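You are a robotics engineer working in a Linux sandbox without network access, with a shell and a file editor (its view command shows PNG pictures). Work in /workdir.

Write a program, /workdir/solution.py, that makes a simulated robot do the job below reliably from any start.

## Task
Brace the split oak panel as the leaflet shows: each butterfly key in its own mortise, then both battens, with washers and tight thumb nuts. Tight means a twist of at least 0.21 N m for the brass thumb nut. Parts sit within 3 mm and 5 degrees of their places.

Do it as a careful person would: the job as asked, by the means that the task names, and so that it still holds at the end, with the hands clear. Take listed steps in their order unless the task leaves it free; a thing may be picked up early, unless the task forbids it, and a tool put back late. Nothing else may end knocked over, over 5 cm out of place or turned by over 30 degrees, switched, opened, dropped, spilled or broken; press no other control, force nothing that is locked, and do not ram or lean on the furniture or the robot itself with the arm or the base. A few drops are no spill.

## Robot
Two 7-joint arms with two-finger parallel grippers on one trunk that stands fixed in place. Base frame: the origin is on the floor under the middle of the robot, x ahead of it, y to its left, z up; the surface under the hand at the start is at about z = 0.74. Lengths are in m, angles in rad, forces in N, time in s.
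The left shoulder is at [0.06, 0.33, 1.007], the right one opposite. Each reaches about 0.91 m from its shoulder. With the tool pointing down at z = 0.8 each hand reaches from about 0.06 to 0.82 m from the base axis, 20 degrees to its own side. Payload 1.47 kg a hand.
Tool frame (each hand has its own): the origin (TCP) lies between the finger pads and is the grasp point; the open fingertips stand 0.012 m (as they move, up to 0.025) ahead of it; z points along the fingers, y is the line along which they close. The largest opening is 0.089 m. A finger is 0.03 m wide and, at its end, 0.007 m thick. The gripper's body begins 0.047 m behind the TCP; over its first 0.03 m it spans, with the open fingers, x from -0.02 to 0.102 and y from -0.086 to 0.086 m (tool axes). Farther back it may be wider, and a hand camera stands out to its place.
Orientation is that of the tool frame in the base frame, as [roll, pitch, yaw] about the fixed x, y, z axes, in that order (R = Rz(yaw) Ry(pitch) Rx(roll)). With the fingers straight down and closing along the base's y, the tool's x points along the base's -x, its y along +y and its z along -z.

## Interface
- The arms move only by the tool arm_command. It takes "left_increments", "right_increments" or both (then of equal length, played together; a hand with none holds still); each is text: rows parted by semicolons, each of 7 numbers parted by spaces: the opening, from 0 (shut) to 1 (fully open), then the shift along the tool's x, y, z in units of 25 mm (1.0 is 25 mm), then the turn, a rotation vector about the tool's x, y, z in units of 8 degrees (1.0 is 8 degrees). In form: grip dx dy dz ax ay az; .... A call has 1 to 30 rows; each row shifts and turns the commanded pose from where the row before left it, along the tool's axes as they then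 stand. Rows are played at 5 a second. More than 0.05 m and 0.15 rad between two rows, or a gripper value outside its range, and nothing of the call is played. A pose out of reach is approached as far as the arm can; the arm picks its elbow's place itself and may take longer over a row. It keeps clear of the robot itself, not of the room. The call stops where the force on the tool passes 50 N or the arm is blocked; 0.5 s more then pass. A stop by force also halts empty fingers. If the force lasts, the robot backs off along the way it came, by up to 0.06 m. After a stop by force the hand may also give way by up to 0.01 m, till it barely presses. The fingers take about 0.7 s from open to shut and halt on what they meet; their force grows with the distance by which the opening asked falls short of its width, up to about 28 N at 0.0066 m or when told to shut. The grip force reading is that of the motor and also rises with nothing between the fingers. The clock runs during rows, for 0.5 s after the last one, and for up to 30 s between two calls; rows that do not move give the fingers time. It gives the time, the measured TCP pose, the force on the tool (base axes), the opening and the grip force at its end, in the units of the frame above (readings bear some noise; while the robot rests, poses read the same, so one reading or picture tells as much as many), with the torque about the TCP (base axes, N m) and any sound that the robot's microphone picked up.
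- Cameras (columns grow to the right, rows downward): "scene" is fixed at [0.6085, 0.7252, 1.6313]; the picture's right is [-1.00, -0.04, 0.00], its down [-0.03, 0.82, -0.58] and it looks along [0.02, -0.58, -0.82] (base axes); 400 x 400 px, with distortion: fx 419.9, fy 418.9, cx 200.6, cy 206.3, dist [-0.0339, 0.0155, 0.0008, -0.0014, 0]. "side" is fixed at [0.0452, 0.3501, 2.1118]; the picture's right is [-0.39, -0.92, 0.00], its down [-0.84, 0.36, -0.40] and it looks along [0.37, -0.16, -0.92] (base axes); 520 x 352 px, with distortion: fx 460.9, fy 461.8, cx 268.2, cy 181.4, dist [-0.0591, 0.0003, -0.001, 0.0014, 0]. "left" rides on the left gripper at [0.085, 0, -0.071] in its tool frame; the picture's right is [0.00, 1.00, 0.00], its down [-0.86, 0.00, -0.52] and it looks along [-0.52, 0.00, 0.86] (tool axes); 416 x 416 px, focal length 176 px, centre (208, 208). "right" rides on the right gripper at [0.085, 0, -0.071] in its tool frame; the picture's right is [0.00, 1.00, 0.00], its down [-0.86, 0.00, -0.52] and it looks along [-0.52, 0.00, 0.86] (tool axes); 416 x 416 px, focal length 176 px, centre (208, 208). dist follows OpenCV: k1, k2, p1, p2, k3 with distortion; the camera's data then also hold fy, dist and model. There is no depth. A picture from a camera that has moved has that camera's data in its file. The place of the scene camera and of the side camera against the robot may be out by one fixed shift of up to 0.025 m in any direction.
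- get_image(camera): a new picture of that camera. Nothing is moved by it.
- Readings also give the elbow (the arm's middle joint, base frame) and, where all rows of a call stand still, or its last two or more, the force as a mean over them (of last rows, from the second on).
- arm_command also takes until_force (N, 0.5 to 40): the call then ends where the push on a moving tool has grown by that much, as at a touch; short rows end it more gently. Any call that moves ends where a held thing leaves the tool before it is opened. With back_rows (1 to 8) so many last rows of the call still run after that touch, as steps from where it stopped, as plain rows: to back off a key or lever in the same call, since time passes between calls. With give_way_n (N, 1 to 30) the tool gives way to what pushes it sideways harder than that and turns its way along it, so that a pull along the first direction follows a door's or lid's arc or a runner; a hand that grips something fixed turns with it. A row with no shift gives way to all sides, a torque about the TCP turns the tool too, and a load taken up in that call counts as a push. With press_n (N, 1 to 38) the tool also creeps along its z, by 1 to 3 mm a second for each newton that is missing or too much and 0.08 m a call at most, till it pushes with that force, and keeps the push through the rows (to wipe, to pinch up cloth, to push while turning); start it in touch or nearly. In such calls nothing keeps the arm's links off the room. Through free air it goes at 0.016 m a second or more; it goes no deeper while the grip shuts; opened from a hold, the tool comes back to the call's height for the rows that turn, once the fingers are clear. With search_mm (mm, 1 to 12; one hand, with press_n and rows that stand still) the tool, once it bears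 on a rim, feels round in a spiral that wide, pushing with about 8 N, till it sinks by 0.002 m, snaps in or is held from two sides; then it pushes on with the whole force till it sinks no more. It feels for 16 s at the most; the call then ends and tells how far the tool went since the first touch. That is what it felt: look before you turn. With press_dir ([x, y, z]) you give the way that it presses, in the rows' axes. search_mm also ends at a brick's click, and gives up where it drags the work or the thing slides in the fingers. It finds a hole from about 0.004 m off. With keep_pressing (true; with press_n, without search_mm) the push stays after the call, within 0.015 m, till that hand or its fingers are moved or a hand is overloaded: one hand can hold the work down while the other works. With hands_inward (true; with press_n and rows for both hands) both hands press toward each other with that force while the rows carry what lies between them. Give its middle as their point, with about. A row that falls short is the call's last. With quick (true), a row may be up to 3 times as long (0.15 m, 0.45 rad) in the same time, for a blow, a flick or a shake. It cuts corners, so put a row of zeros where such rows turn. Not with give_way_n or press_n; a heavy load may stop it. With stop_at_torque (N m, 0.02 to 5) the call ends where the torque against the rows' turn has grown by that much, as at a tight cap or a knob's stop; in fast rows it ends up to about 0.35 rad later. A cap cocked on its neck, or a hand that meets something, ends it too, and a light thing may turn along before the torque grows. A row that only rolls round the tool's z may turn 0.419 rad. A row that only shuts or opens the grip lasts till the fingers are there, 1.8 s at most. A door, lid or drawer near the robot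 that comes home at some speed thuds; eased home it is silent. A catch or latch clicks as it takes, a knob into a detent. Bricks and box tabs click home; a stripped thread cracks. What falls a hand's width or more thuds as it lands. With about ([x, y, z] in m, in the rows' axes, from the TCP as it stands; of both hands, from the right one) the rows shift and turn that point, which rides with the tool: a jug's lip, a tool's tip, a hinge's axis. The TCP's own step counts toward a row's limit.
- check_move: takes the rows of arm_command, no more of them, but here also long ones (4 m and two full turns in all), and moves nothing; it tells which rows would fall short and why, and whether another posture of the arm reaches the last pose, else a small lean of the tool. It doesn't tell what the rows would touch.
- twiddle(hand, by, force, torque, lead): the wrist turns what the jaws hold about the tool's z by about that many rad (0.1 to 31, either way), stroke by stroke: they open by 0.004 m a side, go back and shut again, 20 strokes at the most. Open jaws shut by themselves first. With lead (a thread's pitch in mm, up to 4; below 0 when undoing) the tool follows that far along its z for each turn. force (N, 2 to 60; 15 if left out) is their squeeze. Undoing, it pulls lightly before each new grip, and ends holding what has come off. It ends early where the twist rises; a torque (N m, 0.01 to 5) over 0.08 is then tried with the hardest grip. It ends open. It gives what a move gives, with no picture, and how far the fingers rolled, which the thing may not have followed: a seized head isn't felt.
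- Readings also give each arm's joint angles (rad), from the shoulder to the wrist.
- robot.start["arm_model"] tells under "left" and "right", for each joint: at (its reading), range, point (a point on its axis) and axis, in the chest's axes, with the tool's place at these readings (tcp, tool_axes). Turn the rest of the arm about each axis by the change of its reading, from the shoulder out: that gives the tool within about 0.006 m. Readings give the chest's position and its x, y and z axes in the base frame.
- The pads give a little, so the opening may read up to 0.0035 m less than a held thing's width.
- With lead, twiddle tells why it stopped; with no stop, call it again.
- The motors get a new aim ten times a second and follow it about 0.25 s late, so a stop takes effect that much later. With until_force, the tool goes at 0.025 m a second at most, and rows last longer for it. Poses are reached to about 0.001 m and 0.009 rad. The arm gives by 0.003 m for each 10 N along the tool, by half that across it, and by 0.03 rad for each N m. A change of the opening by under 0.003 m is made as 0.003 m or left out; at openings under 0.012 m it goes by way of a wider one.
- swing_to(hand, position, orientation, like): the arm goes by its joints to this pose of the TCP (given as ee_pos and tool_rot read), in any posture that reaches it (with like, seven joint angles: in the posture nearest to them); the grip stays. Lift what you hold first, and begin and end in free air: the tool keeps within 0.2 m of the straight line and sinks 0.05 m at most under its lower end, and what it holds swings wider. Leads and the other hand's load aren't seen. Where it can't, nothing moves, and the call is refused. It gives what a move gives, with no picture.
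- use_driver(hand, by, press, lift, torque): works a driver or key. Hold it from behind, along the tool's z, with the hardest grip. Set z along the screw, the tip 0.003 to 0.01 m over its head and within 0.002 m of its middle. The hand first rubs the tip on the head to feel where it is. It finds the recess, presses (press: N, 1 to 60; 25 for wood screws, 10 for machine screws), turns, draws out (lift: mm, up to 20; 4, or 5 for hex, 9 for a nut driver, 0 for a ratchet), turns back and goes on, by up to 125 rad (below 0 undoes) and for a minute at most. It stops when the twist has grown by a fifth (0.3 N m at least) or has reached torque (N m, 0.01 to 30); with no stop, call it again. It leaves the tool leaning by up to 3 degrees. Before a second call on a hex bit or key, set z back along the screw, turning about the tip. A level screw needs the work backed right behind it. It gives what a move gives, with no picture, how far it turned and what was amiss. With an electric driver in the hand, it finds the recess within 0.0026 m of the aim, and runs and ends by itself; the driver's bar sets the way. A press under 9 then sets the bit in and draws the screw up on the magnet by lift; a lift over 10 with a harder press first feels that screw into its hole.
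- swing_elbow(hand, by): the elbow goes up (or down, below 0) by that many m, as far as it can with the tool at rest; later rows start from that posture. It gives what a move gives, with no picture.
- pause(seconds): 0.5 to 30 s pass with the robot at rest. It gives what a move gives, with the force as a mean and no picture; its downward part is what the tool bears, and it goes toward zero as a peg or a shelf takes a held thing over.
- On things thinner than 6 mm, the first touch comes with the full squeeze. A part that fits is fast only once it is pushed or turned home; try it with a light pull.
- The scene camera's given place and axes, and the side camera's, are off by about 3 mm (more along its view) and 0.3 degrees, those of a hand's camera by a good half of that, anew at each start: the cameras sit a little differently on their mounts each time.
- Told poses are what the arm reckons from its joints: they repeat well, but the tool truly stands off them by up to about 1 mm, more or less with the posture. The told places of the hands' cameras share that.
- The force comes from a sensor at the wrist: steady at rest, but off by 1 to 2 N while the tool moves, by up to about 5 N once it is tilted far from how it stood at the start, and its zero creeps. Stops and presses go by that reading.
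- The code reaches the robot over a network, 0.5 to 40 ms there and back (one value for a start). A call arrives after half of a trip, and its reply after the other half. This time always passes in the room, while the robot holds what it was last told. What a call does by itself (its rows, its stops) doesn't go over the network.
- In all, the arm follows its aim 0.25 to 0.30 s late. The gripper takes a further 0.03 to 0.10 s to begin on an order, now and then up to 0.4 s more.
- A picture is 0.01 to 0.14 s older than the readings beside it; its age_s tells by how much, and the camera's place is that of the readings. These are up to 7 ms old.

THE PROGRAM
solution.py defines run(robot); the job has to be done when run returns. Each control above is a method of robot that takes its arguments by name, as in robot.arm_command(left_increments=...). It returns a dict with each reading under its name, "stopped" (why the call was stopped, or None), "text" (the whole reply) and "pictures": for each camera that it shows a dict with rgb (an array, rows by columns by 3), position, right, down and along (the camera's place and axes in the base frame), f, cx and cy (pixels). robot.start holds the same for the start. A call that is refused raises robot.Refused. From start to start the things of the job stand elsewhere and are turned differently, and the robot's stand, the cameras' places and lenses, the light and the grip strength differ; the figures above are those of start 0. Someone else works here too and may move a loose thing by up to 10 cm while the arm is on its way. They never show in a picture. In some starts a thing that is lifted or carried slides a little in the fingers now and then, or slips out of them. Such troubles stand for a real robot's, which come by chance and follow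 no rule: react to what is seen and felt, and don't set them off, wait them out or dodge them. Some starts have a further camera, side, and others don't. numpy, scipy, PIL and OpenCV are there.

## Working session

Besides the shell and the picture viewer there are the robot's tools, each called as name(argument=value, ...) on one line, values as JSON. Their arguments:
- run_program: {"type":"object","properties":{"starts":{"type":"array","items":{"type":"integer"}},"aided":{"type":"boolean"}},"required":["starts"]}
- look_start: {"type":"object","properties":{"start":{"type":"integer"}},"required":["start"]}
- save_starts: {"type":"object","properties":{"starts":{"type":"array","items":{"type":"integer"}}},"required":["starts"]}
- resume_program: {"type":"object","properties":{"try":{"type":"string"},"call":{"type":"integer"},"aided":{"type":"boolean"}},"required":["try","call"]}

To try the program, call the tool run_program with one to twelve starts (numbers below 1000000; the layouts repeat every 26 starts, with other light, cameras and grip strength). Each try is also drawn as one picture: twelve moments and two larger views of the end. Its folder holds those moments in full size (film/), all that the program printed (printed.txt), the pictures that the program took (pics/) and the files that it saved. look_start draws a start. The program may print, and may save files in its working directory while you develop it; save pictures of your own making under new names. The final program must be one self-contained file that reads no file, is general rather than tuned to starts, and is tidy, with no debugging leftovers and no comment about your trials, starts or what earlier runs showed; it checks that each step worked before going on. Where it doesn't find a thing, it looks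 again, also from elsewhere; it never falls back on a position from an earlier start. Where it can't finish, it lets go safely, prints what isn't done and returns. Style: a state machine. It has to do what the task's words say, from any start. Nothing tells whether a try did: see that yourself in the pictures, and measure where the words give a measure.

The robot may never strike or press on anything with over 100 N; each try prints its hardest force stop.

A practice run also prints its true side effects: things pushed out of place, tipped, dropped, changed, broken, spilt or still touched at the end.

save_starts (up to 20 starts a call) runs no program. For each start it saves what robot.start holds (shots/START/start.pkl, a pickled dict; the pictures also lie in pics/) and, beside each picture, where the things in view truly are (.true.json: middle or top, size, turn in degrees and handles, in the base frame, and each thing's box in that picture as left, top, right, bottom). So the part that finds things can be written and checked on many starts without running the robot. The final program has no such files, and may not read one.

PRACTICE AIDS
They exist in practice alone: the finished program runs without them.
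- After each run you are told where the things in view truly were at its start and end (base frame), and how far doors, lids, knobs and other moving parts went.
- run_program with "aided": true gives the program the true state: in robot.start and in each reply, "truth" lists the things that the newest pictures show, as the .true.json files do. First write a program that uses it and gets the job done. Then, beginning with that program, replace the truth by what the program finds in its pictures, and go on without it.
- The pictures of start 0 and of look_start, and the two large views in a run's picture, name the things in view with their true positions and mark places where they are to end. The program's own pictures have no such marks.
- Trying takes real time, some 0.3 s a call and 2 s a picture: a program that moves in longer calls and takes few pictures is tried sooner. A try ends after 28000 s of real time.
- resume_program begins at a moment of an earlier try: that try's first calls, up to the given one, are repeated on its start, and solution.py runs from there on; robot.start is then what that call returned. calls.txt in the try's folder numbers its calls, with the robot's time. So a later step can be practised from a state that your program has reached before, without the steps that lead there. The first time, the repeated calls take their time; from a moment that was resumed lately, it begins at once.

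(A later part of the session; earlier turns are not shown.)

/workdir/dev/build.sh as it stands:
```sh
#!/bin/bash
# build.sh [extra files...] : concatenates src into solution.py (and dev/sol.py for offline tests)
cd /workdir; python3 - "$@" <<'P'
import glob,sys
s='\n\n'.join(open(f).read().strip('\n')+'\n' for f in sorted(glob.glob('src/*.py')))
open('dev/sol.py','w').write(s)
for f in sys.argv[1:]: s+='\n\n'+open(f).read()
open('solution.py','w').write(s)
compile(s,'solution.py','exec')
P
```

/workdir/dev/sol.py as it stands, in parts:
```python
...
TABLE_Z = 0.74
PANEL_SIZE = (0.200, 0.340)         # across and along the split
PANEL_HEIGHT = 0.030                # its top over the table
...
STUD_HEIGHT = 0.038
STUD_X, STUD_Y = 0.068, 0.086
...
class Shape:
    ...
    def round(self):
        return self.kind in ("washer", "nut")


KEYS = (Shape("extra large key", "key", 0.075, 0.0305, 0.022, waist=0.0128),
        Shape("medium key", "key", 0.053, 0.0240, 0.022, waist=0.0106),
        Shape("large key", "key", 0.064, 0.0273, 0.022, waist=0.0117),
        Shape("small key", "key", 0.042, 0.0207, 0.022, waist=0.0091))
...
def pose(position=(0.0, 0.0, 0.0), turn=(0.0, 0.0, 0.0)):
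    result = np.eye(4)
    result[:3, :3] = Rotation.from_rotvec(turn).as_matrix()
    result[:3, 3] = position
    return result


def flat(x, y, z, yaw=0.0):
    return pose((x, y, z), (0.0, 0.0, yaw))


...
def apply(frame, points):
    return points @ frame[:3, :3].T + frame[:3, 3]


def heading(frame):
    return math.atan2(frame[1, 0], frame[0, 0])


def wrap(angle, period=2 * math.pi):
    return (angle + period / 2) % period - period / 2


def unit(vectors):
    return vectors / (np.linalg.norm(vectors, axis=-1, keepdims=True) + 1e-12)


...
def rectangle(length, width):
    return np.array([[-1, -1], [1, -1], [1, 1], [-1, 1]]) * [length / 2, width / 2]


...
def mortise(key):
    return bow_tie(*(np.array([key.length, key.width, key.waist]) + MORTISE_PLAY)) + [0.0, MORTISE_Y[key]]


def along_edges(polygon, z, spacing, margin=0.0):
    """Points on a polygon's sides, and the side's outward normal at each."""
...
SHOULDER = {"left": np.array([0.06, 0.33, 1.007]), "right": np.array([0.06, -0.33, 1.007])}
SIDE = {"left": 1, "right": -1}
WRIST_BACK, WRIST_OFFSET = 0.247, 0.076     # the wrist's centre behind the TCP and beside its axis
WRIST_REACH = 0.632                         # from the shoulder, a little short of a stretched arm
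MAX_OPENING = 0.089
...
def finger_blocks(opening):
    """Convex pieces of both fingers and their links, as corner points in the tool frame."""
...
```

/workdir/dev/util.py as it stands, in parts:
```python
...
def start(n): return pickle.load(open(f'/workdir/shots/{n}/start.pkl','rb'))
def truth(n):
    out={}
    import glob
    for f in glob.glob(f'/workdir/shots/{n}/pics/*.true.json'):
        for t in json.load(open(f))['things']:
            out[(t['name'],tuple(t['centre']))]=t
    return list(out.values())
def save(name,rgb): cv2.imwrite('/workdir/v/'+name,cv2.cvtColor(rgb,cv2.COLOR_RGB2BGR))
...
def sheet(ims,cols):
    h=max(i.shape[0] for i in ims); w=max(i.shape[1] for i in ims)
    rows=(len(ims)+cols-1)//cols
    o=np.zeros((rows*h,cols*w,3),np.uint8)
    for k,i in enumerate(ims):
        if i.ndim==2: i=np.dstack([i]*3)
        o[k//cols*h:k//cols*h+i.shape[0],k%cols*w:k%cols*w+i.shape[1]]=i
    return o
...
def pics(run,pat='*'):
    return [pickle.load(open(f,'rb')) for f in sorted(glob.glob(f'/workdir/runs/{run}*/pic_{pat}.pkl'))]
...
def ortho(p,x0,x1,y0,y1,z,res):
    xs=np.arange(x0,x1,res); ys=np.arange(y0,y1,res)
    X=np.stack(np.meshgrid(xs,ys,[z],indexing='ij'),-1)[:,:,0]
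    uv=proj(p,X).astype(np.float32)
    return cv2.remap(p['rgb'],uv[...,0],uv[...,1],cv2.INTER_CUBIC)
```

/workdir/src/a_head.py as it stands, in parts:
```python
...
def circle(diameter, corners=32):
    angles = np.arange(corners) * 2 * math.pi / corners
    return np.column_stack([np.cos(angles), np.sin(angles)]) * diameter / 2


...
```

View /workdir/v/a.png

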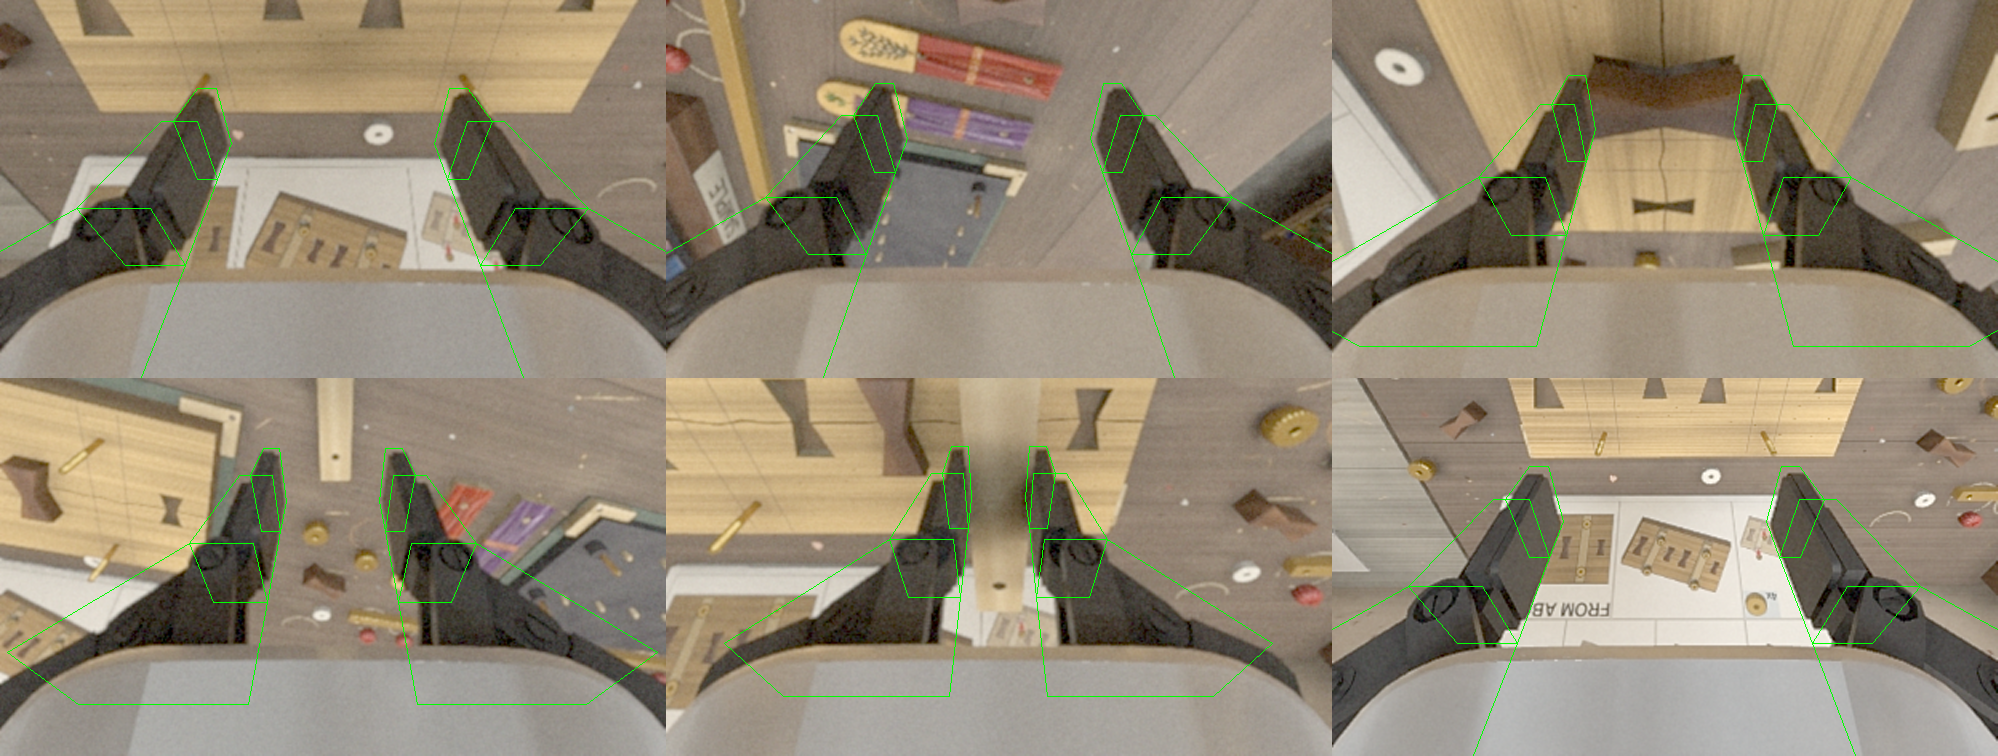

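```bash
cd /workdir/dev; python3 -c "
from util import *
from sol import *
np.set_printoptions(precision=2,suppress=True,linewidth=160)
N=np.array([[0,1.,0],[-.8558,0,-.5173],[-.5173,0,.8558]]).T
for p in pics('004')[:22:2]+pics('005')[::4]:
    h=p['cam']; L=p['last']
    R=Rotation.from_euler('xyz',L[h+'_tool_rot']).as_matrix()
    C=np.stack([p['right'],p['down'],p['along']],1)
    print(h,np.array(L[h+'_ee_pos'])*1e3,'%.2f'%L[h+'_tool_rot'][2],R.T@(p['position']-L[h+'_ee_pos'])*1e3,(p['position']-L[h+'_ee_pos']-R@[.085,0,-.071])*1e3,Rotation.from_matrix(R.T@C@N.T).as_rotvec()*1e3,p['age_s'])
"
```

```text
left [614.1 123.8 950. ] 3.14 [ 84.64  -0.51 -70.63] [ 0.36 -0.51 -0.37] [ 0.49 -0.39  0.13] 0.025
left [613.2 123.9 859.8] -1.57 [ 85.38  -0.26 -70.46] [ 0.26 -0.38 -0.54] [-0.75  0.75  1.78] 0.037
left [613.9 124.1 860.2] 1.57 [ 84.63   0.23 -70.38] [ 0.23 -0.37 -0.61] [ 0.49 -1.66  1.7 ] 0.046
left [613.5 123.9 830.1] -0.01 [ 85.12   0.41 -70.54] [ 0.12 -0.42 -0.46] [0.5  1.31 0.91] 0.049
left [613.3 123.7 830.1] 3.14 [ 84.52  -0.15 -70.64] [ 0.48 -0.15 -0.36] [0.33 1.53 0.77] 0.024
left [563.8 124.8 919.4] 3.14 [ 84.58  -0.23 -70.37] [ 0.14 -0.24 -0.75] [-0.07  0.8   1.38] 0.027
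right [603.  104.5 864.1] 3.14 [ 85.     0.78 -70.8 ] [ 0.    0.78 -0.2 ] [0.74 0.67 0.58] 0.019
right [602.9 104.9 863.4] 0.00 [ 85.24  -0.51 -70.93] [ 0.24  0.51 -0.07] [-0.14  0.47  1.39] 0.042
right [602.7 104.6 833.4] -1.56 [ 84.45  -0.38 -71.23] [0.38 0.56 0.23] [-0.9   1.2   1.03] 0.031
right [603.1 104.8 834.3] 1.57 [ 85.54   0.25 -71.03] [0.24 0.54 0.03] [-1.02  0.25  1.54] 0.05
right [602.5 105.3 922.6] -3.14 [ 84.75   0.26 -70.47] [ 0.44  0.26 -0.39] [1.01 1.38 0.44] 0.041
left [588.8 474.6 879.2] -1.28 [ 85.68  -0.35 -70.57] [ 0.53 -0.55 -0.43] [-0.16  0.63  1.54] 0.029
left [588.4 474.5 869.2] -1.28 [ 85.4    0.05 -70.47] [ 0.07 -0.4  -0.53] [-0.19  1.16  1.4 ] 0.048
left [615.6 152.4 870.6] -1.57 [ 85.45  -0.24 -70.33] [ 0.24 -0.45 -0.67] [0.12 0.77 1.04] 0.034
left [452.5 373.6 771.1] -2.84 [ 84.74  -0.42 -70.23] [ 0.37 -0.33 -0.77] [0.1  0.59 1.24] 0.026
left [614.7 210.  800.3] 3.13 [ 84.79  -0.39 -70.72] [ 0.2  -0.39 -0.28] [1.06 0.41 0.16] 0.042
left [446.2 -86.4 766.5] 3.14 [ 84.5   -0.3  -70.83] [ 0.5  -0.29 -0.18] [1.18 0.08 1.9 ] 0.037
left [545.7 210.8 814.9] -1.57 [ 85.51  -0.18 -70.31] [ 0.17 -0.5  -0.69] [-0.63  1.29  0.69] 0.048
left [632.5 405.2 799.6] -1.58 [ 85.61  -0.35 -70.6 ] [ 0.35 -0.6  -0.4 ] [0.63 0.23 1.58] 0.051
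left [546.2 211.1 840. ] 1.57 [ 84.49   0.15 -70.41] [ 0.15 -0.5  -0.59] [-0.2   0.    0.77] 0.045
```

```bash
cd /workdir; df -h . | tail -1; cat > src/b_view.py <<'E'
# --------------------------------------------------------------------------- pictures

CAMERA_MOUNT = np.array([[0.0, -0.8558, -0.5173, 0.085],      # a hand camera in its tool frame
                         [1.0, 0.0, 0.0, 0.0],
                         [0.0, -0.5173, 0.8558, -0.071],
                         [0.0, 0.0, 0.0, 1.0]])
GRIPPER_BODY_ROW = 340      # below this row a hand camera sees only its own gripper


class View:
    """A picture from a hand camera, with the tool's pose at that moment."""

    def __init__(self, picture, tool, opening, mount=CAMERA_MOUNT):
        self.rgb = np.asarray(picture["rgb"], np.float32)
        self.focal = picture["f"]
        self.centre = np.array([picture["cx"], picture["cy"]]) - 0.5
        self.tool, self.opening, self.mount = tool, opening, mount
        self.log = np.log(cv2.GaussianBlur(self.rgb, (0, 0), 0.6) + 6.0)
        self.clear = np.zeros(self.rgb.shape[:2], np.uint8)
        self.clear[2:GRIPPER_BODY_ROW, 2:-2] = 1
        for block in finger_blocks(opening):
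            self.hide(apply(tool, block))

    @property
    def camera(self):
        return self.tool @ self.mount

    def project(self, points, camera=None):
        camera = self.camera if camera is None else camera
        local = (points - camera[:3, 3]) @ camera[:3, :3]
        return self.centre + self.focal * local[..., :2] / np.maximum(local[..., 2:], 1e-3)

    def hide(self, points):
        """Rule out the pixels covered by a convex thing with these corners."""
        pixels = np.clip(self.project(points), -3000, 3000)
        cv2.fillConvexPoly(self.clear, cv2.convexHull(np.round(pixels).astype(np.int32)), 0)

    def sample(self, image, pixels, method=cv2.INTER_LINEAR):
        pixels = np.clip(pixels, -9, 9999).astype(np.float32)
        return cv2.remap(image, pixels.reshape(len(pixels), -1, 2), None, method).reshape(
            pixels.shape[:-1] + image.shape[2:])

    def sees(self, points):
        return self.sample(self.clear, self.project(points), cv2.INTER_NEAREST) > 0

    def from_above(self, grid, z):
        """Log colours of the level plane z on a grid, and which of its cells are in view."""
        points = grid.points(z)
        return self.sample(self.log, self.project(points)), self.sees(points)


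@dataclass(frozen=True)
class Grid:
    """Square cells over the table: rows go along x, columns along y."""
    x: float
    y: float
    rows: int
    columns: int
    cell: float

    @classmethod
    def around(cls, centre, half_x, half_y, cell):
        return cls(centre[0] - half_x, centre[1] - half_y,
                   round(2 * half_x / cell) + 1, round(2 * half_y / cell) + 1, cell)

    def points(self, z):
        x, y = np.meshgrid(self.x + self.cell * np.arange(self.rows),
                           self.y + self.cell * np.arange(self.columns), indexing="ij")
        return np.stack([x, y, np.full_like(x, z)], axis=-1)

    def place(self, row, column):
        return np.array([self.x + row * self.cell, self.y + column * self.cell])

    def index(self, points):
        return (points[..., :2] - [self.x, self.y]) / self.cell

    def paint(self, polygons, value=1.0, image=None):
        image = np.zeros((self.rows, self.columns), np.float32) if image is None else image
        for polygon in polygons:
            corners = np.round(self.index(polygon)[:, ::-1] * 16).astype(np.int32)
            cv2.fillPoly(image, [corners], float(value), shift=4)
        return image


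def turned(polygon, yaw):
    return polygon @ flat(0, 0, 0, yaw)[:2, :2].T


# --------------------------------------------------------------------------- fitting edges

@dataclass
class Edges:
    """Short pieces of a thing's edges in its own frame; normals point from light to dark if `signed`."""
    points: np.ndarray
    normals: np.ndarray
    spacing: float
    signed: bool = False

    def chosen(self, keep):
        return Edges(self.points[keep], self.normals[keep], self.spacing, self.signed)


def find_edges(view, edges, frame, reach):
    """Look across each edge piece, `reach` pixels each way, for the sharpest change of colour.

    Returns the pixels found, the edge normals in the picture and how sharp each change is.
    """
    points, normals = apply(frame, edges.points), edges.normals @ frame[:3, :3].T
    tangents = np.cross(frame[:3, 2], normals)
    middle = view.project(points)
    along = view.project(points + tangents * edges.spacing / 2) - middle
    across = unit(along[:, ::-1] * [1, -1])
    across *= np.sign(np.sum(across * (view.project(points + normals * 1e-3) - middle), axis=1))[:, None]
    step, lag = 0.25, 4
    offsets = np.arange(-reach - step * (lag + 1), reach + step * (lag + 1.5), step)
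    pixels = (middle[:, None, None] + offsets[:, None, None] * across[:, None, None]
              + np.linspace(-0.8, 0.8, 5)[:, None] * along[:, None, None])
    profile = np.sqrt(np.maximum(view.sample(view.rgb, pixels, cv2.INTER_CUBIC).mean(axis=2), 1.0))
    change = profile[:, :-2 * lag] - profile[:, 2 * lag:]
    if edges.signed:
        sharpness = change @ [0.8, 0.6, -0.2]
    else:
        grey = change.mean(axis=2, keepdims=True)
        sharpness = np.sqrt(3 * grey[..., 0] ** 2 + 6 * np.sum((change - grey) ** 2, axis=2))
    offsets = offsets[lag:-lag]
    best = np.argmax(sharpness[:, 1:-1] * (1 - 0.3 * (offsets[1:-1] / reach) ** 2), axis=1) + 1
    before, peak, after = (sharpness[np.arange(len(best)), best + k] for k in (-1, 0, 1))
    bend = np.minimum(before - 2 * peak + after, -1e-6)
    found = offsets[best] + step * np.clip((before - after) / (2 * bend), -1, 1)
    usable = view.sample(view.clear, middle[:, None] + np.array([-2.0, 0.0, 2.0])[:, None] * across[:, None],
                         cv2.INTER_NEAREST).all(axis=1)
    return middle + found[:, None] * across, across, np.where(usable, np.maximum(peak, 1e-3), 0.0)


def solve(residuals, values, spread, rounds=4):
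    """Robust Gauss-Newton. `residuals` gives pixel errors and their weights; `spread` holds values near 0."""
    for _ in range(rounds):
        errors, weights = residuals(values)
        slopes = np.column_stack([(residuals(values + 1e-5 * axis)[0] - errors) / 1e-5
                                  for axis in np.eye(len(values))])
        scale = max(0.4, 1.5 * np.median(np.abs(errors[weights > 0]))) if np.any(weights > 0) else 1.0
        weights = weights / (1 + (errors / scale) ** 2) ** 2 / scale ** 2
        values = values - np.linalg.solve(slopes.T @ (slopes * weights[:, None]) + np.diag(spread ** -2.0),
                                          slopes.T @ (weights * errors) + values / spread ** 2)
    return values


def edge_weights(sharpness, faint):
    return np.where(sharpness > faint, np.minimum(sharpness / (4 * faint), 1.0), 0.0)


@dataclass
class Fit:
    frame: np.ndarray
    match: float        # the share of the edges in view that lie where the fit puts them
    seen: float         # the share of the edges that is in view


def fit_pose(view, edges, frame, spread, reaches, faint=0.25):
    """Move `frame`, within `spread` (shifts and turns in its own axes), till its edges meet the picture's."""
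    values, spread = np.zeros(6), np.array(spread, float)
    for reach in reaches:
        pixels, across, sharpness = find_edges(view, edges, frame @ pose(values[:3], values[3:]), reach)
        weights = edge_weights(sharpness, faint)

        def residuals(v):
            moved = view.project(apply(frame @ pose(v[:3], v[3:]), edges.points))
            return np.sum((moved - pixels) * across, axis=1), weights

        values = solve(residuals, values, spread)
    result = frame @ pose(values[:3], values[3:])
    pixels, across, sharpness = find_edges(view, edges, result, 3.0)
    errors = np.sum((view.project(apply(result, edges.points)) - pixels) * across, axis=1)
    good = (np.abs(errors) < 1.0) & (sharpness > faint)
    return Fit(result, good.sum() / max(np.sum(sharpness > 0), 1), float(np.mean(sharpness > 0)))
E
cat > src/c_panel.py <<'E'
# --------------------------------------------------------------------------- the panel

WORK_AREA = Grid.around((0.60, 0.10), 0.50, 0.80, 0.002)


def panel_edges(open_mortises):
    """The panel's rim and its empty mortises, in a frame on the middle of its top."""
    points, normals = along_edges(rectangle(*PANEL_SIZE), 0.0, 0.006, margin=0.045)
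    for key in open_mortises:
        more, outward = along_edges(mortise(key), 0.0, 0.005, margin=0.002)
        points, normals = np.vstack([points, more]), np.vstack([normals, -outward])
    return Edges(points, normals, 0.005, signed=True)


def studs(panel):
    """A level frame on the top of each stud."""
    return [panel @ flat(sx * STUD_X, sy * STUD_Y, STUD_HEIGHT) for sy in (-1, 1) for sx in (1, -1)]


def find_panel(view):
    """Search a picture for the oak board with its four mortises; its frame, or None."""
    grid = Grid.around((0.60, 0.10), 0.50, 0.70, 0.004)
    z = TABLE_Z + PANEL_HEIGHT
    log, seen = view.from_above(grid, z)
    warmth = np.exp(log[..., 0]) - np.exp(log[..., 2])
    low, high = np.percentile(warmth[seen], [40, 98])
    oak = np.where(seen, np.clip((warmth - (low + high) / 2) / (high - low) * 4, -1, 1), 0).astype(np.float32)
    patch = Grid.around((0, 0), 0.24, 0.24, grid.cell)
    guesses = []
    for yaw in np.radians(np.arange(-90, 90, 3)):
        template = patch.paint([turned(rectangle(*np.add(PANEL_SIZE, 0.07)), yaw)], -1.0)
        patch.paint([turned(rectangle(*PANEL_SIZE), yaw)], 1.0, template)
        patch.paint([turned(mortise(key), yaw) for key in KEYS], -1.0, template)
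        _, score, _, (column, row) = cv2.minMaxLoc(cv2.filter2D(oak, -1, template, borderType=cv2.BORDER_CONSTANT))
        guesses.append((score, yaw, *grid.place(row, column)))
    _, yaw, x, y = max(guesses)
    fits = [fit_pose(view, panel_edges(KEYS), flat(x, y, z, yaw + turn), (0.01, 0.01, 0.003, 0.004, 0.004, 0.05),
                     (6, 4, 2.5), faint=0.6) for turn in (0.0, math.pi)]
    best = max(fits, key=lambda fit: fit.match)
    if best.match < 0.8 or best.seen < 0.5:
        return None
    return flat(*best.frame[:3, 3], heading(best.frame))


def calibrate(views, panel, open_mortises):
    """Fit the camera's true mount and the panel's frame to pictures taken at different wrist angles."""
    edges = panel_edges(open_mortises)
    spread = np.array([0.003] * 3 + [0.006] * 3 + [0.01, 0.01, 0.003, 0.05, 1.0])
    values = np.zeros(11)      # the mount's error, the panel's shift and turn, and how far edges look displaced

    def unpack(v):
        return CAMERA_MOUNT @ pose(v[:3], v[3:6]), panel @ flat(*v[6:10])

    for reach in (7, 4, 2.5):
        mount, frame = unpack(values)
        for view in views:
            view.mount = mount
        found = [find_edges(view, edges, frame, reach) for view in views]
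        weights = np.concatenate([edge_weights(sharpness, 0.6) for _, _, sharpness in found])

        def residuals(v):
            mount, frame = unpack(v)
            points = apply(frame, edges.points)
            return np.concatenate([np.sum((view.project(points, view.tool @ mount) - pixels) * across, axis=1)
                                   for view, (pixels, across, _) in zip(views, found)]) + v[10], weights

        values = solve(residuals, values, spread)
    errors = np.abs(residuals(values)[0][weights > 0])
    if len(errors) < 150 or np.median(errors) > 0.6:
        return None
    return unpack(values)
E
dev/build.sh; cat >> dev/util.py <<'E'
def mkview(S,p,h=None,L=None):
    L=L or p['last']; h=h or p.get('cam','left')
    T=np.eye(4); T[:3,:3]=S.Rotation.from_euler('xyz',L[h+'_tool_rot']).as_matrix(); T[:3,3]=L[h+'_ee_pos']
    return S.View(p,T,L[h+'_grip_width'])
E
cd dev; python3 -c "
from util import *
import sol as S, time
np.set_printoptions(precision=2,suppress=True,linewidth=160)
for n in range(26):
    d=start(n); o=[]
    for h in ('left','right'):
        t=time.time(); r=S.find_panel(mkview(S,d['pictures'][h],h,d))
        o.append(None if r is None else np.r_[r[:3,3],S.heading(r)]*1e3)
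    print(n,*o,round(time.time()-t,2))
P=pics('004')
for ids in ([1,2,3,4],[5,6,7,8],[0,2,6],[12,13,14,15],[16,17,18,19]):
    t=time.time();m,f=S.calibrate([mkview(S,P[i]) for i in ids],S.flat(.616,.123,.77,0.01),S.KEYS)
    D=np.linalg.inv(S.CAMERA_MOUNT)@m
    print(D[:3,3]*1e3,S.Rotation.from_matrix(D[:3,:3]).as_rotvec()*1e3,f[:3,3]*1e3,S.heading(f)*1e3,time.time()-t)
"
```

```text
/dev/vda        252G  1.6G   80G   2% /
0 [608.99 127.87 773.86  -1.86] [612.54 125.02 773.2   -0.31] 0.31
1 [562.29  75.1  773.12  -5.18] [566.75  73.62 769.95  -3.16] 0.3
2 [561.56 125.92 768.76   8.12] [560.02 122.73 775.15   1.83] 0.31
3 [560.54 176.72 774.21  -1.81] [560.64 172.51 770.01   3.97] 0.31
4 [564.59  25.95 770.71  -0.93] [562.01  25.15 774.08   2.03] 0.32
5 [561.83  26.92 773.02   1.22] [560.73  23.29 771.96   0.44] 0.29
6 [564.62 224.95 768.98  -1.04] [563.84 224.47 773.8   -2.35] 0.3
7 [564.16  26.21 770.97   5.04] [563.66  22.03 771.92  -1.67] 0.3
8 [561.86 126.37 773.43   3.49] [561.59 124.35 773.15  -0.59] 0.3
9 [562.51 124.58 770.18   1.25] [561.97 124.72 772.6   -0.33] 0.29
10 [564.92 175.14 769.91  -2.65] [562.35 174.21 772.74  -2.94] 0.29
11 [563.78 227.48 768.45   0.6 ] [562.85 221.51 769.29  -0.16] 0.3
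12 [560.04 172.64 773.96  -1.7 ] [563.95 174.65 774.59  -2.58] 0.3
13 [560.7  224.84 770.3   -3.62] [561.66 220.22 771.85   1.86] 0.3
14 [562.07  24.38 774.65  -1.37] [565.64  22.4  773.36  -2.9 ] 0.29
15 [562.86 124.71 770.56   1.52] [562.85 122.8  771.75  -0.45] 0.29
16 [562.78 126.34 774.07  -1.78] [561.43 120.58 773.42  -2.94] 0.29
17 [564.1  125.73 772.5   -3.31] [563.67 125.34 772.11   0.58] 0.29
18 [564.43 126.17 769.6    1.81] [565.42 123.38 771.28   0.09] 0.29
19 [562.39 126.08 769.9    1.99] [565.16 120.73 769.6   -2.34] 0.28
20 [563.81 127.18 772.07   1.26] [561.66 123.86 770.43   2.23] 0.28
21 [561.92 126.14 770.44  -3.37] [562.76 125.54 775.04  -1.54] 0.28
22 [564.12 124.37 772.08  -0.81] [560.71 120.69 771.49   0.84] 0.28
23 [564.79 124.49 772.68  -0.15] [563.95 122.72 771.7    0.69] 0.28
24 [567.63 126.17 770.46  -0.46] [564.25 124.01 773.89  -7.03] 0.28
25 [564.31  25.23 772.6   -0.45] [564.24  25.9  774.39  -0.89] 0.29
[0.21 0.3  1.69] [-4.32 -4.07 -2.15] [613.86 125.15 770.98] 1.2319111526307407 0.09804391860961914
[0.07 0.63 1.72] [-3.38 -4.23 -1.06] [613.83 125.18 770.92] 0.1598604592314751 0.09471559524536133
[0.11 0.5  1.86] [-3.75 -3.57 -2.51] [613.8  125.31 770.8 ] 2.5857504470469723 0.06234622001647949
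[-0.04 -0.78 -0.02] [ 1.06 -0.41  0.31] [613.77 125.25 770.6 ] 3.8415114402637816 0.08144330978393555
[-0.18  0.03 -1.38] [ 0.97  0.28 -0.55] [613.61 125.25 772.13] 4.980212649780155 0.07710647583007812
```

```bash
cd /workdir/dev; python3 -c "
from util import *
np.set_printoptions(precision=3,suppress=True,linewidth=160)
def ray(p,uv):
    if 'dist' in p:
        K=np.array([[p['f'],0,p['cx']-.5],[0,p['fy'],p['cy']-.5],[0,0,1]]); x,y=cv2.undistortPoints(np.array([[uv]],float),K,p['dist'])[0,0]
    else: x,y=(uv[0]-207.5)/175.5,(uv[1]-207.5)/175.5
    d=p['along']+x*p['right']+y*p['down']; return p['position'],d/np.linalg.norm(d)
def tri(rs):
    A=sum(np.eye(3)-np.outer(d,d) for c,d in rs); b=sum((np.eye(3)-np.outer(d,d))@c for c,d in rs); return np.linalg.solve(A,b)
P=pics('003'); d=start(0)['pictures']
f=lambda u,v:(415-((u+.5)/2.5-.5),415-60-((v+.5)/2.5-.5))
g=lambda u,v:((u+.5)/3-.5,(v+.5)/3-.5)
for nm,a,b,s,t in (('top-left',(325,43),(1096-1040,40),(52,611),(497,193)),('bot-left',(325,591),(1099-1040,590),(368,815),(586,441)),('bot-right',None,(1866-1040,590),(433,418),(929,317)),('top-right',None,None,(211,183),(887,65))):
    rs=[ray(P[i],f(*q)) for i,q in ((1,a),(2,b)) if q]
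    print(nm,tri(rs+[ray(d['scene'],g(*s)),ray(d['side'],g(*t))])-[.614,.125,.74], tri(rs)-[.614,.125,.74] if len(rs)==2 else '')
"
```

```text
top-left [0.34  0.173 0.269] [0.339 0.181 0.266]
bot-left [0.184 0.171 0.015] [0.186 0.181 0.004]
bot-right [ 0.191 -0.256  0.   ] 
top-right [ 0.34  -0.257  0.271] 
```

```bash
cd /workdir/dev; cat >> util.py <<'E'
PANEL={0:(.614,.125),1:(.564,.075),3:(.564,.175),10:(.564,.175),12:(.564,.175),6:(.564,.225),11:(.564,.225),13:(.564,.225),4:(.564,.025),5:(.564,.025),7:(.564,.025),14:(.564,.025),25:(.564,.025)}
def panel_xy(n): return PANEL.get(n%26,(.564,.125))
E
python3 -c "
from util import *
ims=[]
for n in (0,1,4,9,12,21):
    d=start(n); px,py=panel_xy(n)
    o=ortho(d['pictures']['scene'],px-.35,px+.5,py-.6,py+.6,.74,.002)
    for y in(-.2,-.1,0,.1,.2): cv2.circle(o,(int((y+.6)/.002),int((.188+.35)/.002)),2,(0,255,0),-1)
    ims.append(o)
save('a.png',sheet(ims,3))
"
```

```text
(no output)
```

View /workdir/v/a.png

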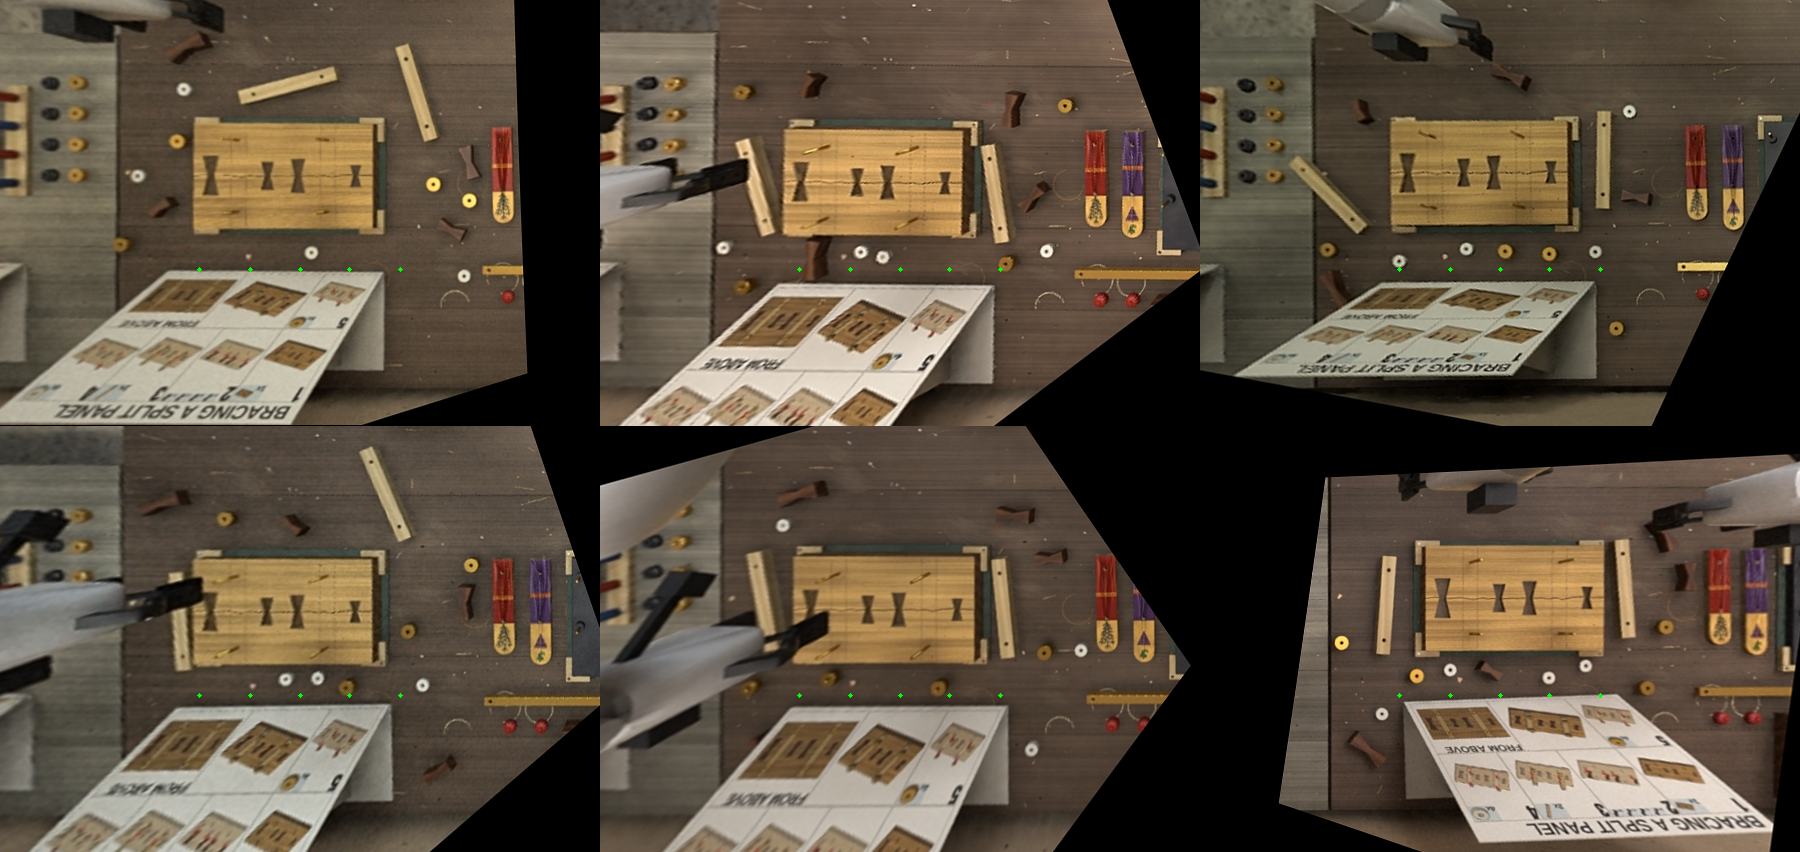

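```bash
cd /workdir
cat > src/f_hands.py <<'E'
# --------------------------------------------------------------------------- the arms

FINGERS_DOWN = np.diag([-1.0, 1.0, -1.0, 1.0])
WRIST_TURN_LIMIT = math.pi - 0.22
ROW_SHIFT, ROW_TURN = 0.025, math.radians(8)        # the units of a row


class Setback(Exception):
    """A step did not work out; the job looks again and carries on from what it finds."""


def tool_pose(position, yaw, tilt=0.0):
    """Fingers down, the camera's side facing yaw + pi; a tilt about the closing line raises the camera."""
    return flat(*position, yaw) @ FINGERS_DOWN @ pose(turn=(0.0, tilt, 0.0))


def yaw_and_lean(tool):
    """Split an orientation into a turn about the vertical and, after it, a lean about a level axis."""
    axis = np.cross([0.0, 0.0, -1.0], tool[:3, 2])
    lean = unit(axis) * math.atan2(np.linalg.norm(axis), -tool[2, 2])
    return heading(pose(turn=-lean) @ tool @ FINGERS_DOWN), lean


def wrist(hand, tool):
    """The wrist's distance from the shoulder, and the last joint's turn from the middle of its range."""
    x, y, z = (tool[:3, 3] - SHOULDER[hand]) @ tool[:3, :3]
    return math.hypot(z - WRIST_BACK, math.hypot(x, y) - WRIST_OFFSET), math.atan2(y, x)


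def in_reach(hand, tool, slack=0.0):
    distance, turn = wrist(hand, tool)
    return 0.16 < distance < WRIST_REACH + slack and abs(turn) < WRIST_TURN_LIMIT + 10 * slack


def bearing(hand, point):
    return math.atan2(point[1] - SHOULDER[hand][1], point[0] - SHOULDER[hand][0])


def between(hand, start, goal, shift=0.04, turn=0.13, start_turn=None):
    """Poses on the straight way from start to goal; the wrist goes round the way its joint allows."""
    (yaw0, lean0), (yaw1, lean1) = yaw_and_lean(start), yaw_and_lean(goal)
    start_turn = wrist(hand, start)[1] if start_turn is None else start_turn
    expected = wrist(hand, goal)[1] - start_turn + bearing(hand, goal[:3, 3]) - bearing(hand, start[:3, 3])
    swing = wrap(yaw1 - yaw0)
    if abs(swing) > 0.25:
        swing = expected + wrap(swing - expected)
    way = goal[:3, 3] - start[:3, 3]
    count = max(1, math.ceil(max(np.linalg.norm(way) / shift, math.hypot(swing, np.linalg.norm(lean1 - lean0)) / turn)))
    return [pose(start[:3, 3] + way * share, lean0 + (lean1 - lean0) * share) @ flat(0, 0, 0, yaw0 + swing * share)
            @ FINGERS_DOWN for share in np.arange(1, count + 1) / count]


class Hand:
    """One arm with its gripper and camera."""

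    def __init__(self, robot, name, readings):
        self.robot, self.name, self.readings = robot, name, readings
        self.grip = min(1.0, self.opening / MAX_OPENING)
        self.mount = CAMERA_MOUNT
        self.calibrated = False

    def read(self, what):
        return np.array(self.readings[f"{self.name}_{what}"], float)

    @property
    def tool(self):
        return pose(self.read("ee_pos"), Rotation.from_euler("xyz", self.read("tool_rot")).as_rotvec())

    @property
    def opening(self):
        return float(self.read("grip_width"))

    @property
    def turn(self):
        return SIDE[self.name] * self.read("joint angles")[6]

    def call(self, control, **arguments):
        try:
            reply = getattr(self.robot, control)(**arguments)
        except self.robot.Refused as refusal:
            raise Setback(f"{control} was refused: {refusal}") from refusal
        self.readings.update(reply)
        return reply

    def look(self):
        picture = self.call("get_image", camera=self.name)["pictures"][self.name]
        return View(picture, self.tool, self.opening, self.mount)

    def play(self, steps, **options):
        """Play steps (shift and turn in the tool's axes); why the arm stopped early, or None."""
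        for first in range(0, len(steps), 30):
            rows = [[self.grip, *np.divide(step[:3], ROW_SHIFT), *np.divide(step[3:], ROW_TURN)]
                    for step in steps[first:first + 30]]
            text = ";".join(" ".join(f"{value:.5f}" for value in row) for row in rows)
            stopped = self.call("arm_command", **{f"{self.name}_increments": text}, **options)["stopped"]
            if stopped:
                return stopped
        return None

    def steps_through(self, goals, shift=0.04):
        here, turn, steps = self.tool, self.turn, []
        for goal in goals:
            for there in between(self.name, here, goal, shift, start_turn=turn):
                step = np.linalg.inv(here) @ there
                steps.append(np.r_[step[:3, 3], Rotation.from_matrix(step[:3, :3]).as_rotvec()])
                here = there
            turn = None
        return steps

    def miss(self, goal):
        error = np.linalg.inv(self.tool) @ goal
        return np.linalg.norm(error[:3, 3]), Rotation.from_matrix(error[:3, :3]).magnitude()

    def go(self, *goals, opening=None, shift=0.04):
        """Move through free air by way of these poses."""
        if opening is not None:
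            self.grip = min(1.0, opening / MAX_OPENING)
        stopped = self.play(self.steps_through(goals, shift))
        distance, angle = self.miss(goals[-1])
        if stopped or distance > 0.012 or angle > 0.05:
            raise Setback(f"the {self.name} hand did not get where it was sent ({stopped or 'out of reach'})")

    def settle(self, goal, within=0.0003, tries=4):
        """Go to a pose close by and nudge till the tool stands over it; the joints move in small jumps."""
        self.go(goal)
        for _ in range(tries):
            tool = self.tool
            error, twist = goal[:3, 3] - tool[:3, 3], Rotation.from_matrix(goal[:3, :3] @ tool[:3, :3].T).as_rotvec()
            if np.linalg.norm(error[:2]) < within and abs(error[2]) < 0.001 and abs(twist[2]) < 0.007:
                break
            self.play([0.6 * np.r_[error @ tool[:3, :3], twist @ tool[:3, :3]]])

    def feel(self, rise, force, shift=0.004):
        """Move straight up or down till something pushes back; whether something did."""
        count = max(1, math.ceil(abs(rise) / shift))
        step = np.r_[self.tool[2, :3] * rise / count, 0.0, 0.0, 0.0]
        return self.play([step] * count, until_force=force) is not None

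    def press(self, force, rows=4, **options):
        """Push straight down with this force."""
        return self.play([np.zeros(6)] * rows, press_n=force,
                         press_dir=[round(float(v), 4) for v in -self.tool[2, :3]], **options)

    def open_to(self, opening):
        self.grip = min(1.0, opening / MAX_OPENING)
        self.play([np.zeros(6)])
E
cat > dev/log.py <<'E'
import pickle as _pickle
_count=[0]
_look=Hand.look
def _logged_look(self):
    v=_look(self)
    import sys as _s
    tag=_s._getframe(1).f_code.co_name
    _pickle.dump(dict(png=cv2.imencode('.png',v.rgb.astype(np.uint8))[1],f=v.focal,cx=208.,cy=208.,tool=v.tool,opening=v.opening,mount=v.mount,hand=self.name,t=self.readings['t'],truth=self.readings.get('truth')),open('v_%03d_%s_%s.pkl'%(_count[0],self.name[0],tag),'wb'))
    v.number=_count[0]; _count[0]+=1
    return v
Hand.look=_logged_look
E
cat > dev/e5.py <<'E'
def overhead(name, spot, height):
    tool = tool_pose((0,0,0), bearing(name, spot)+math.pi, 0.54)
    tool[:3,3] = np.r_[spot[:2], TABLE_Z+height] - (tool@CAMERA_MOUNT)[:3,3]
    return tool
def run(robot):
    R=dict(robot.start); H={n:Hand(robot,n,R) for n in SIDE}
    for n,h in H.items():
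        panel=find_panel(View(robot.start['pictures'][n],h.tool,h.opening))
    px,py=panel[:2,3]
    H['right'].go(overhead('right',np.array([0.40,-0.45]),0.36))
    for n,s in SIDE.items():
        h=H[n]
        for dx,dy in ([(-0.27,0),(0.08,0)] if s>0 else [])+[(0.16,0.30),(-0.05,0.28),(-0.29,0.24)]:
            g=overhead(n,np.array([px+dx,py+s*dy]),0.26)
            try: h.go(g)
            except Setback as e: print(e, R['text'][-200:])
            print(n,dx,dy,np.round(wrist(n,g),2),round(h.turn,2),np.round(h.miss(g),4),R['t'])
            h.look()
        h.go(overhead(n,np.array([0.40,s*0.45+0.05]),0.36))
E
dev/build.sh dev/log.py dev/e5.py; cd dev; python3 -c "
from sol import *
T=tool_pose((0.6,0.33,0.8),math.pi,0.54); print(np.round(T@CAMERA_MOUNT,2), wrist('left',T), wrist('left',tool_pose((0.6,0.33,0.8),math.pi+.5)), wrist('right',tool_pose((0.3729,-0.12,1.07),0)))"
```

```text
[[-0.   -1.   -0.    0.64]
 [-1.    0.    0.    0.33]
 [ 0.    0.   -1.    0.9 ]
 [ 0.    0.    0.    1.  ]] (0.3495018666656081, -1.8537749899953822e-16) (0.46572094649049245, 0.4999999999999999) (0.43197584242023673, 2.5504988697798883)
```

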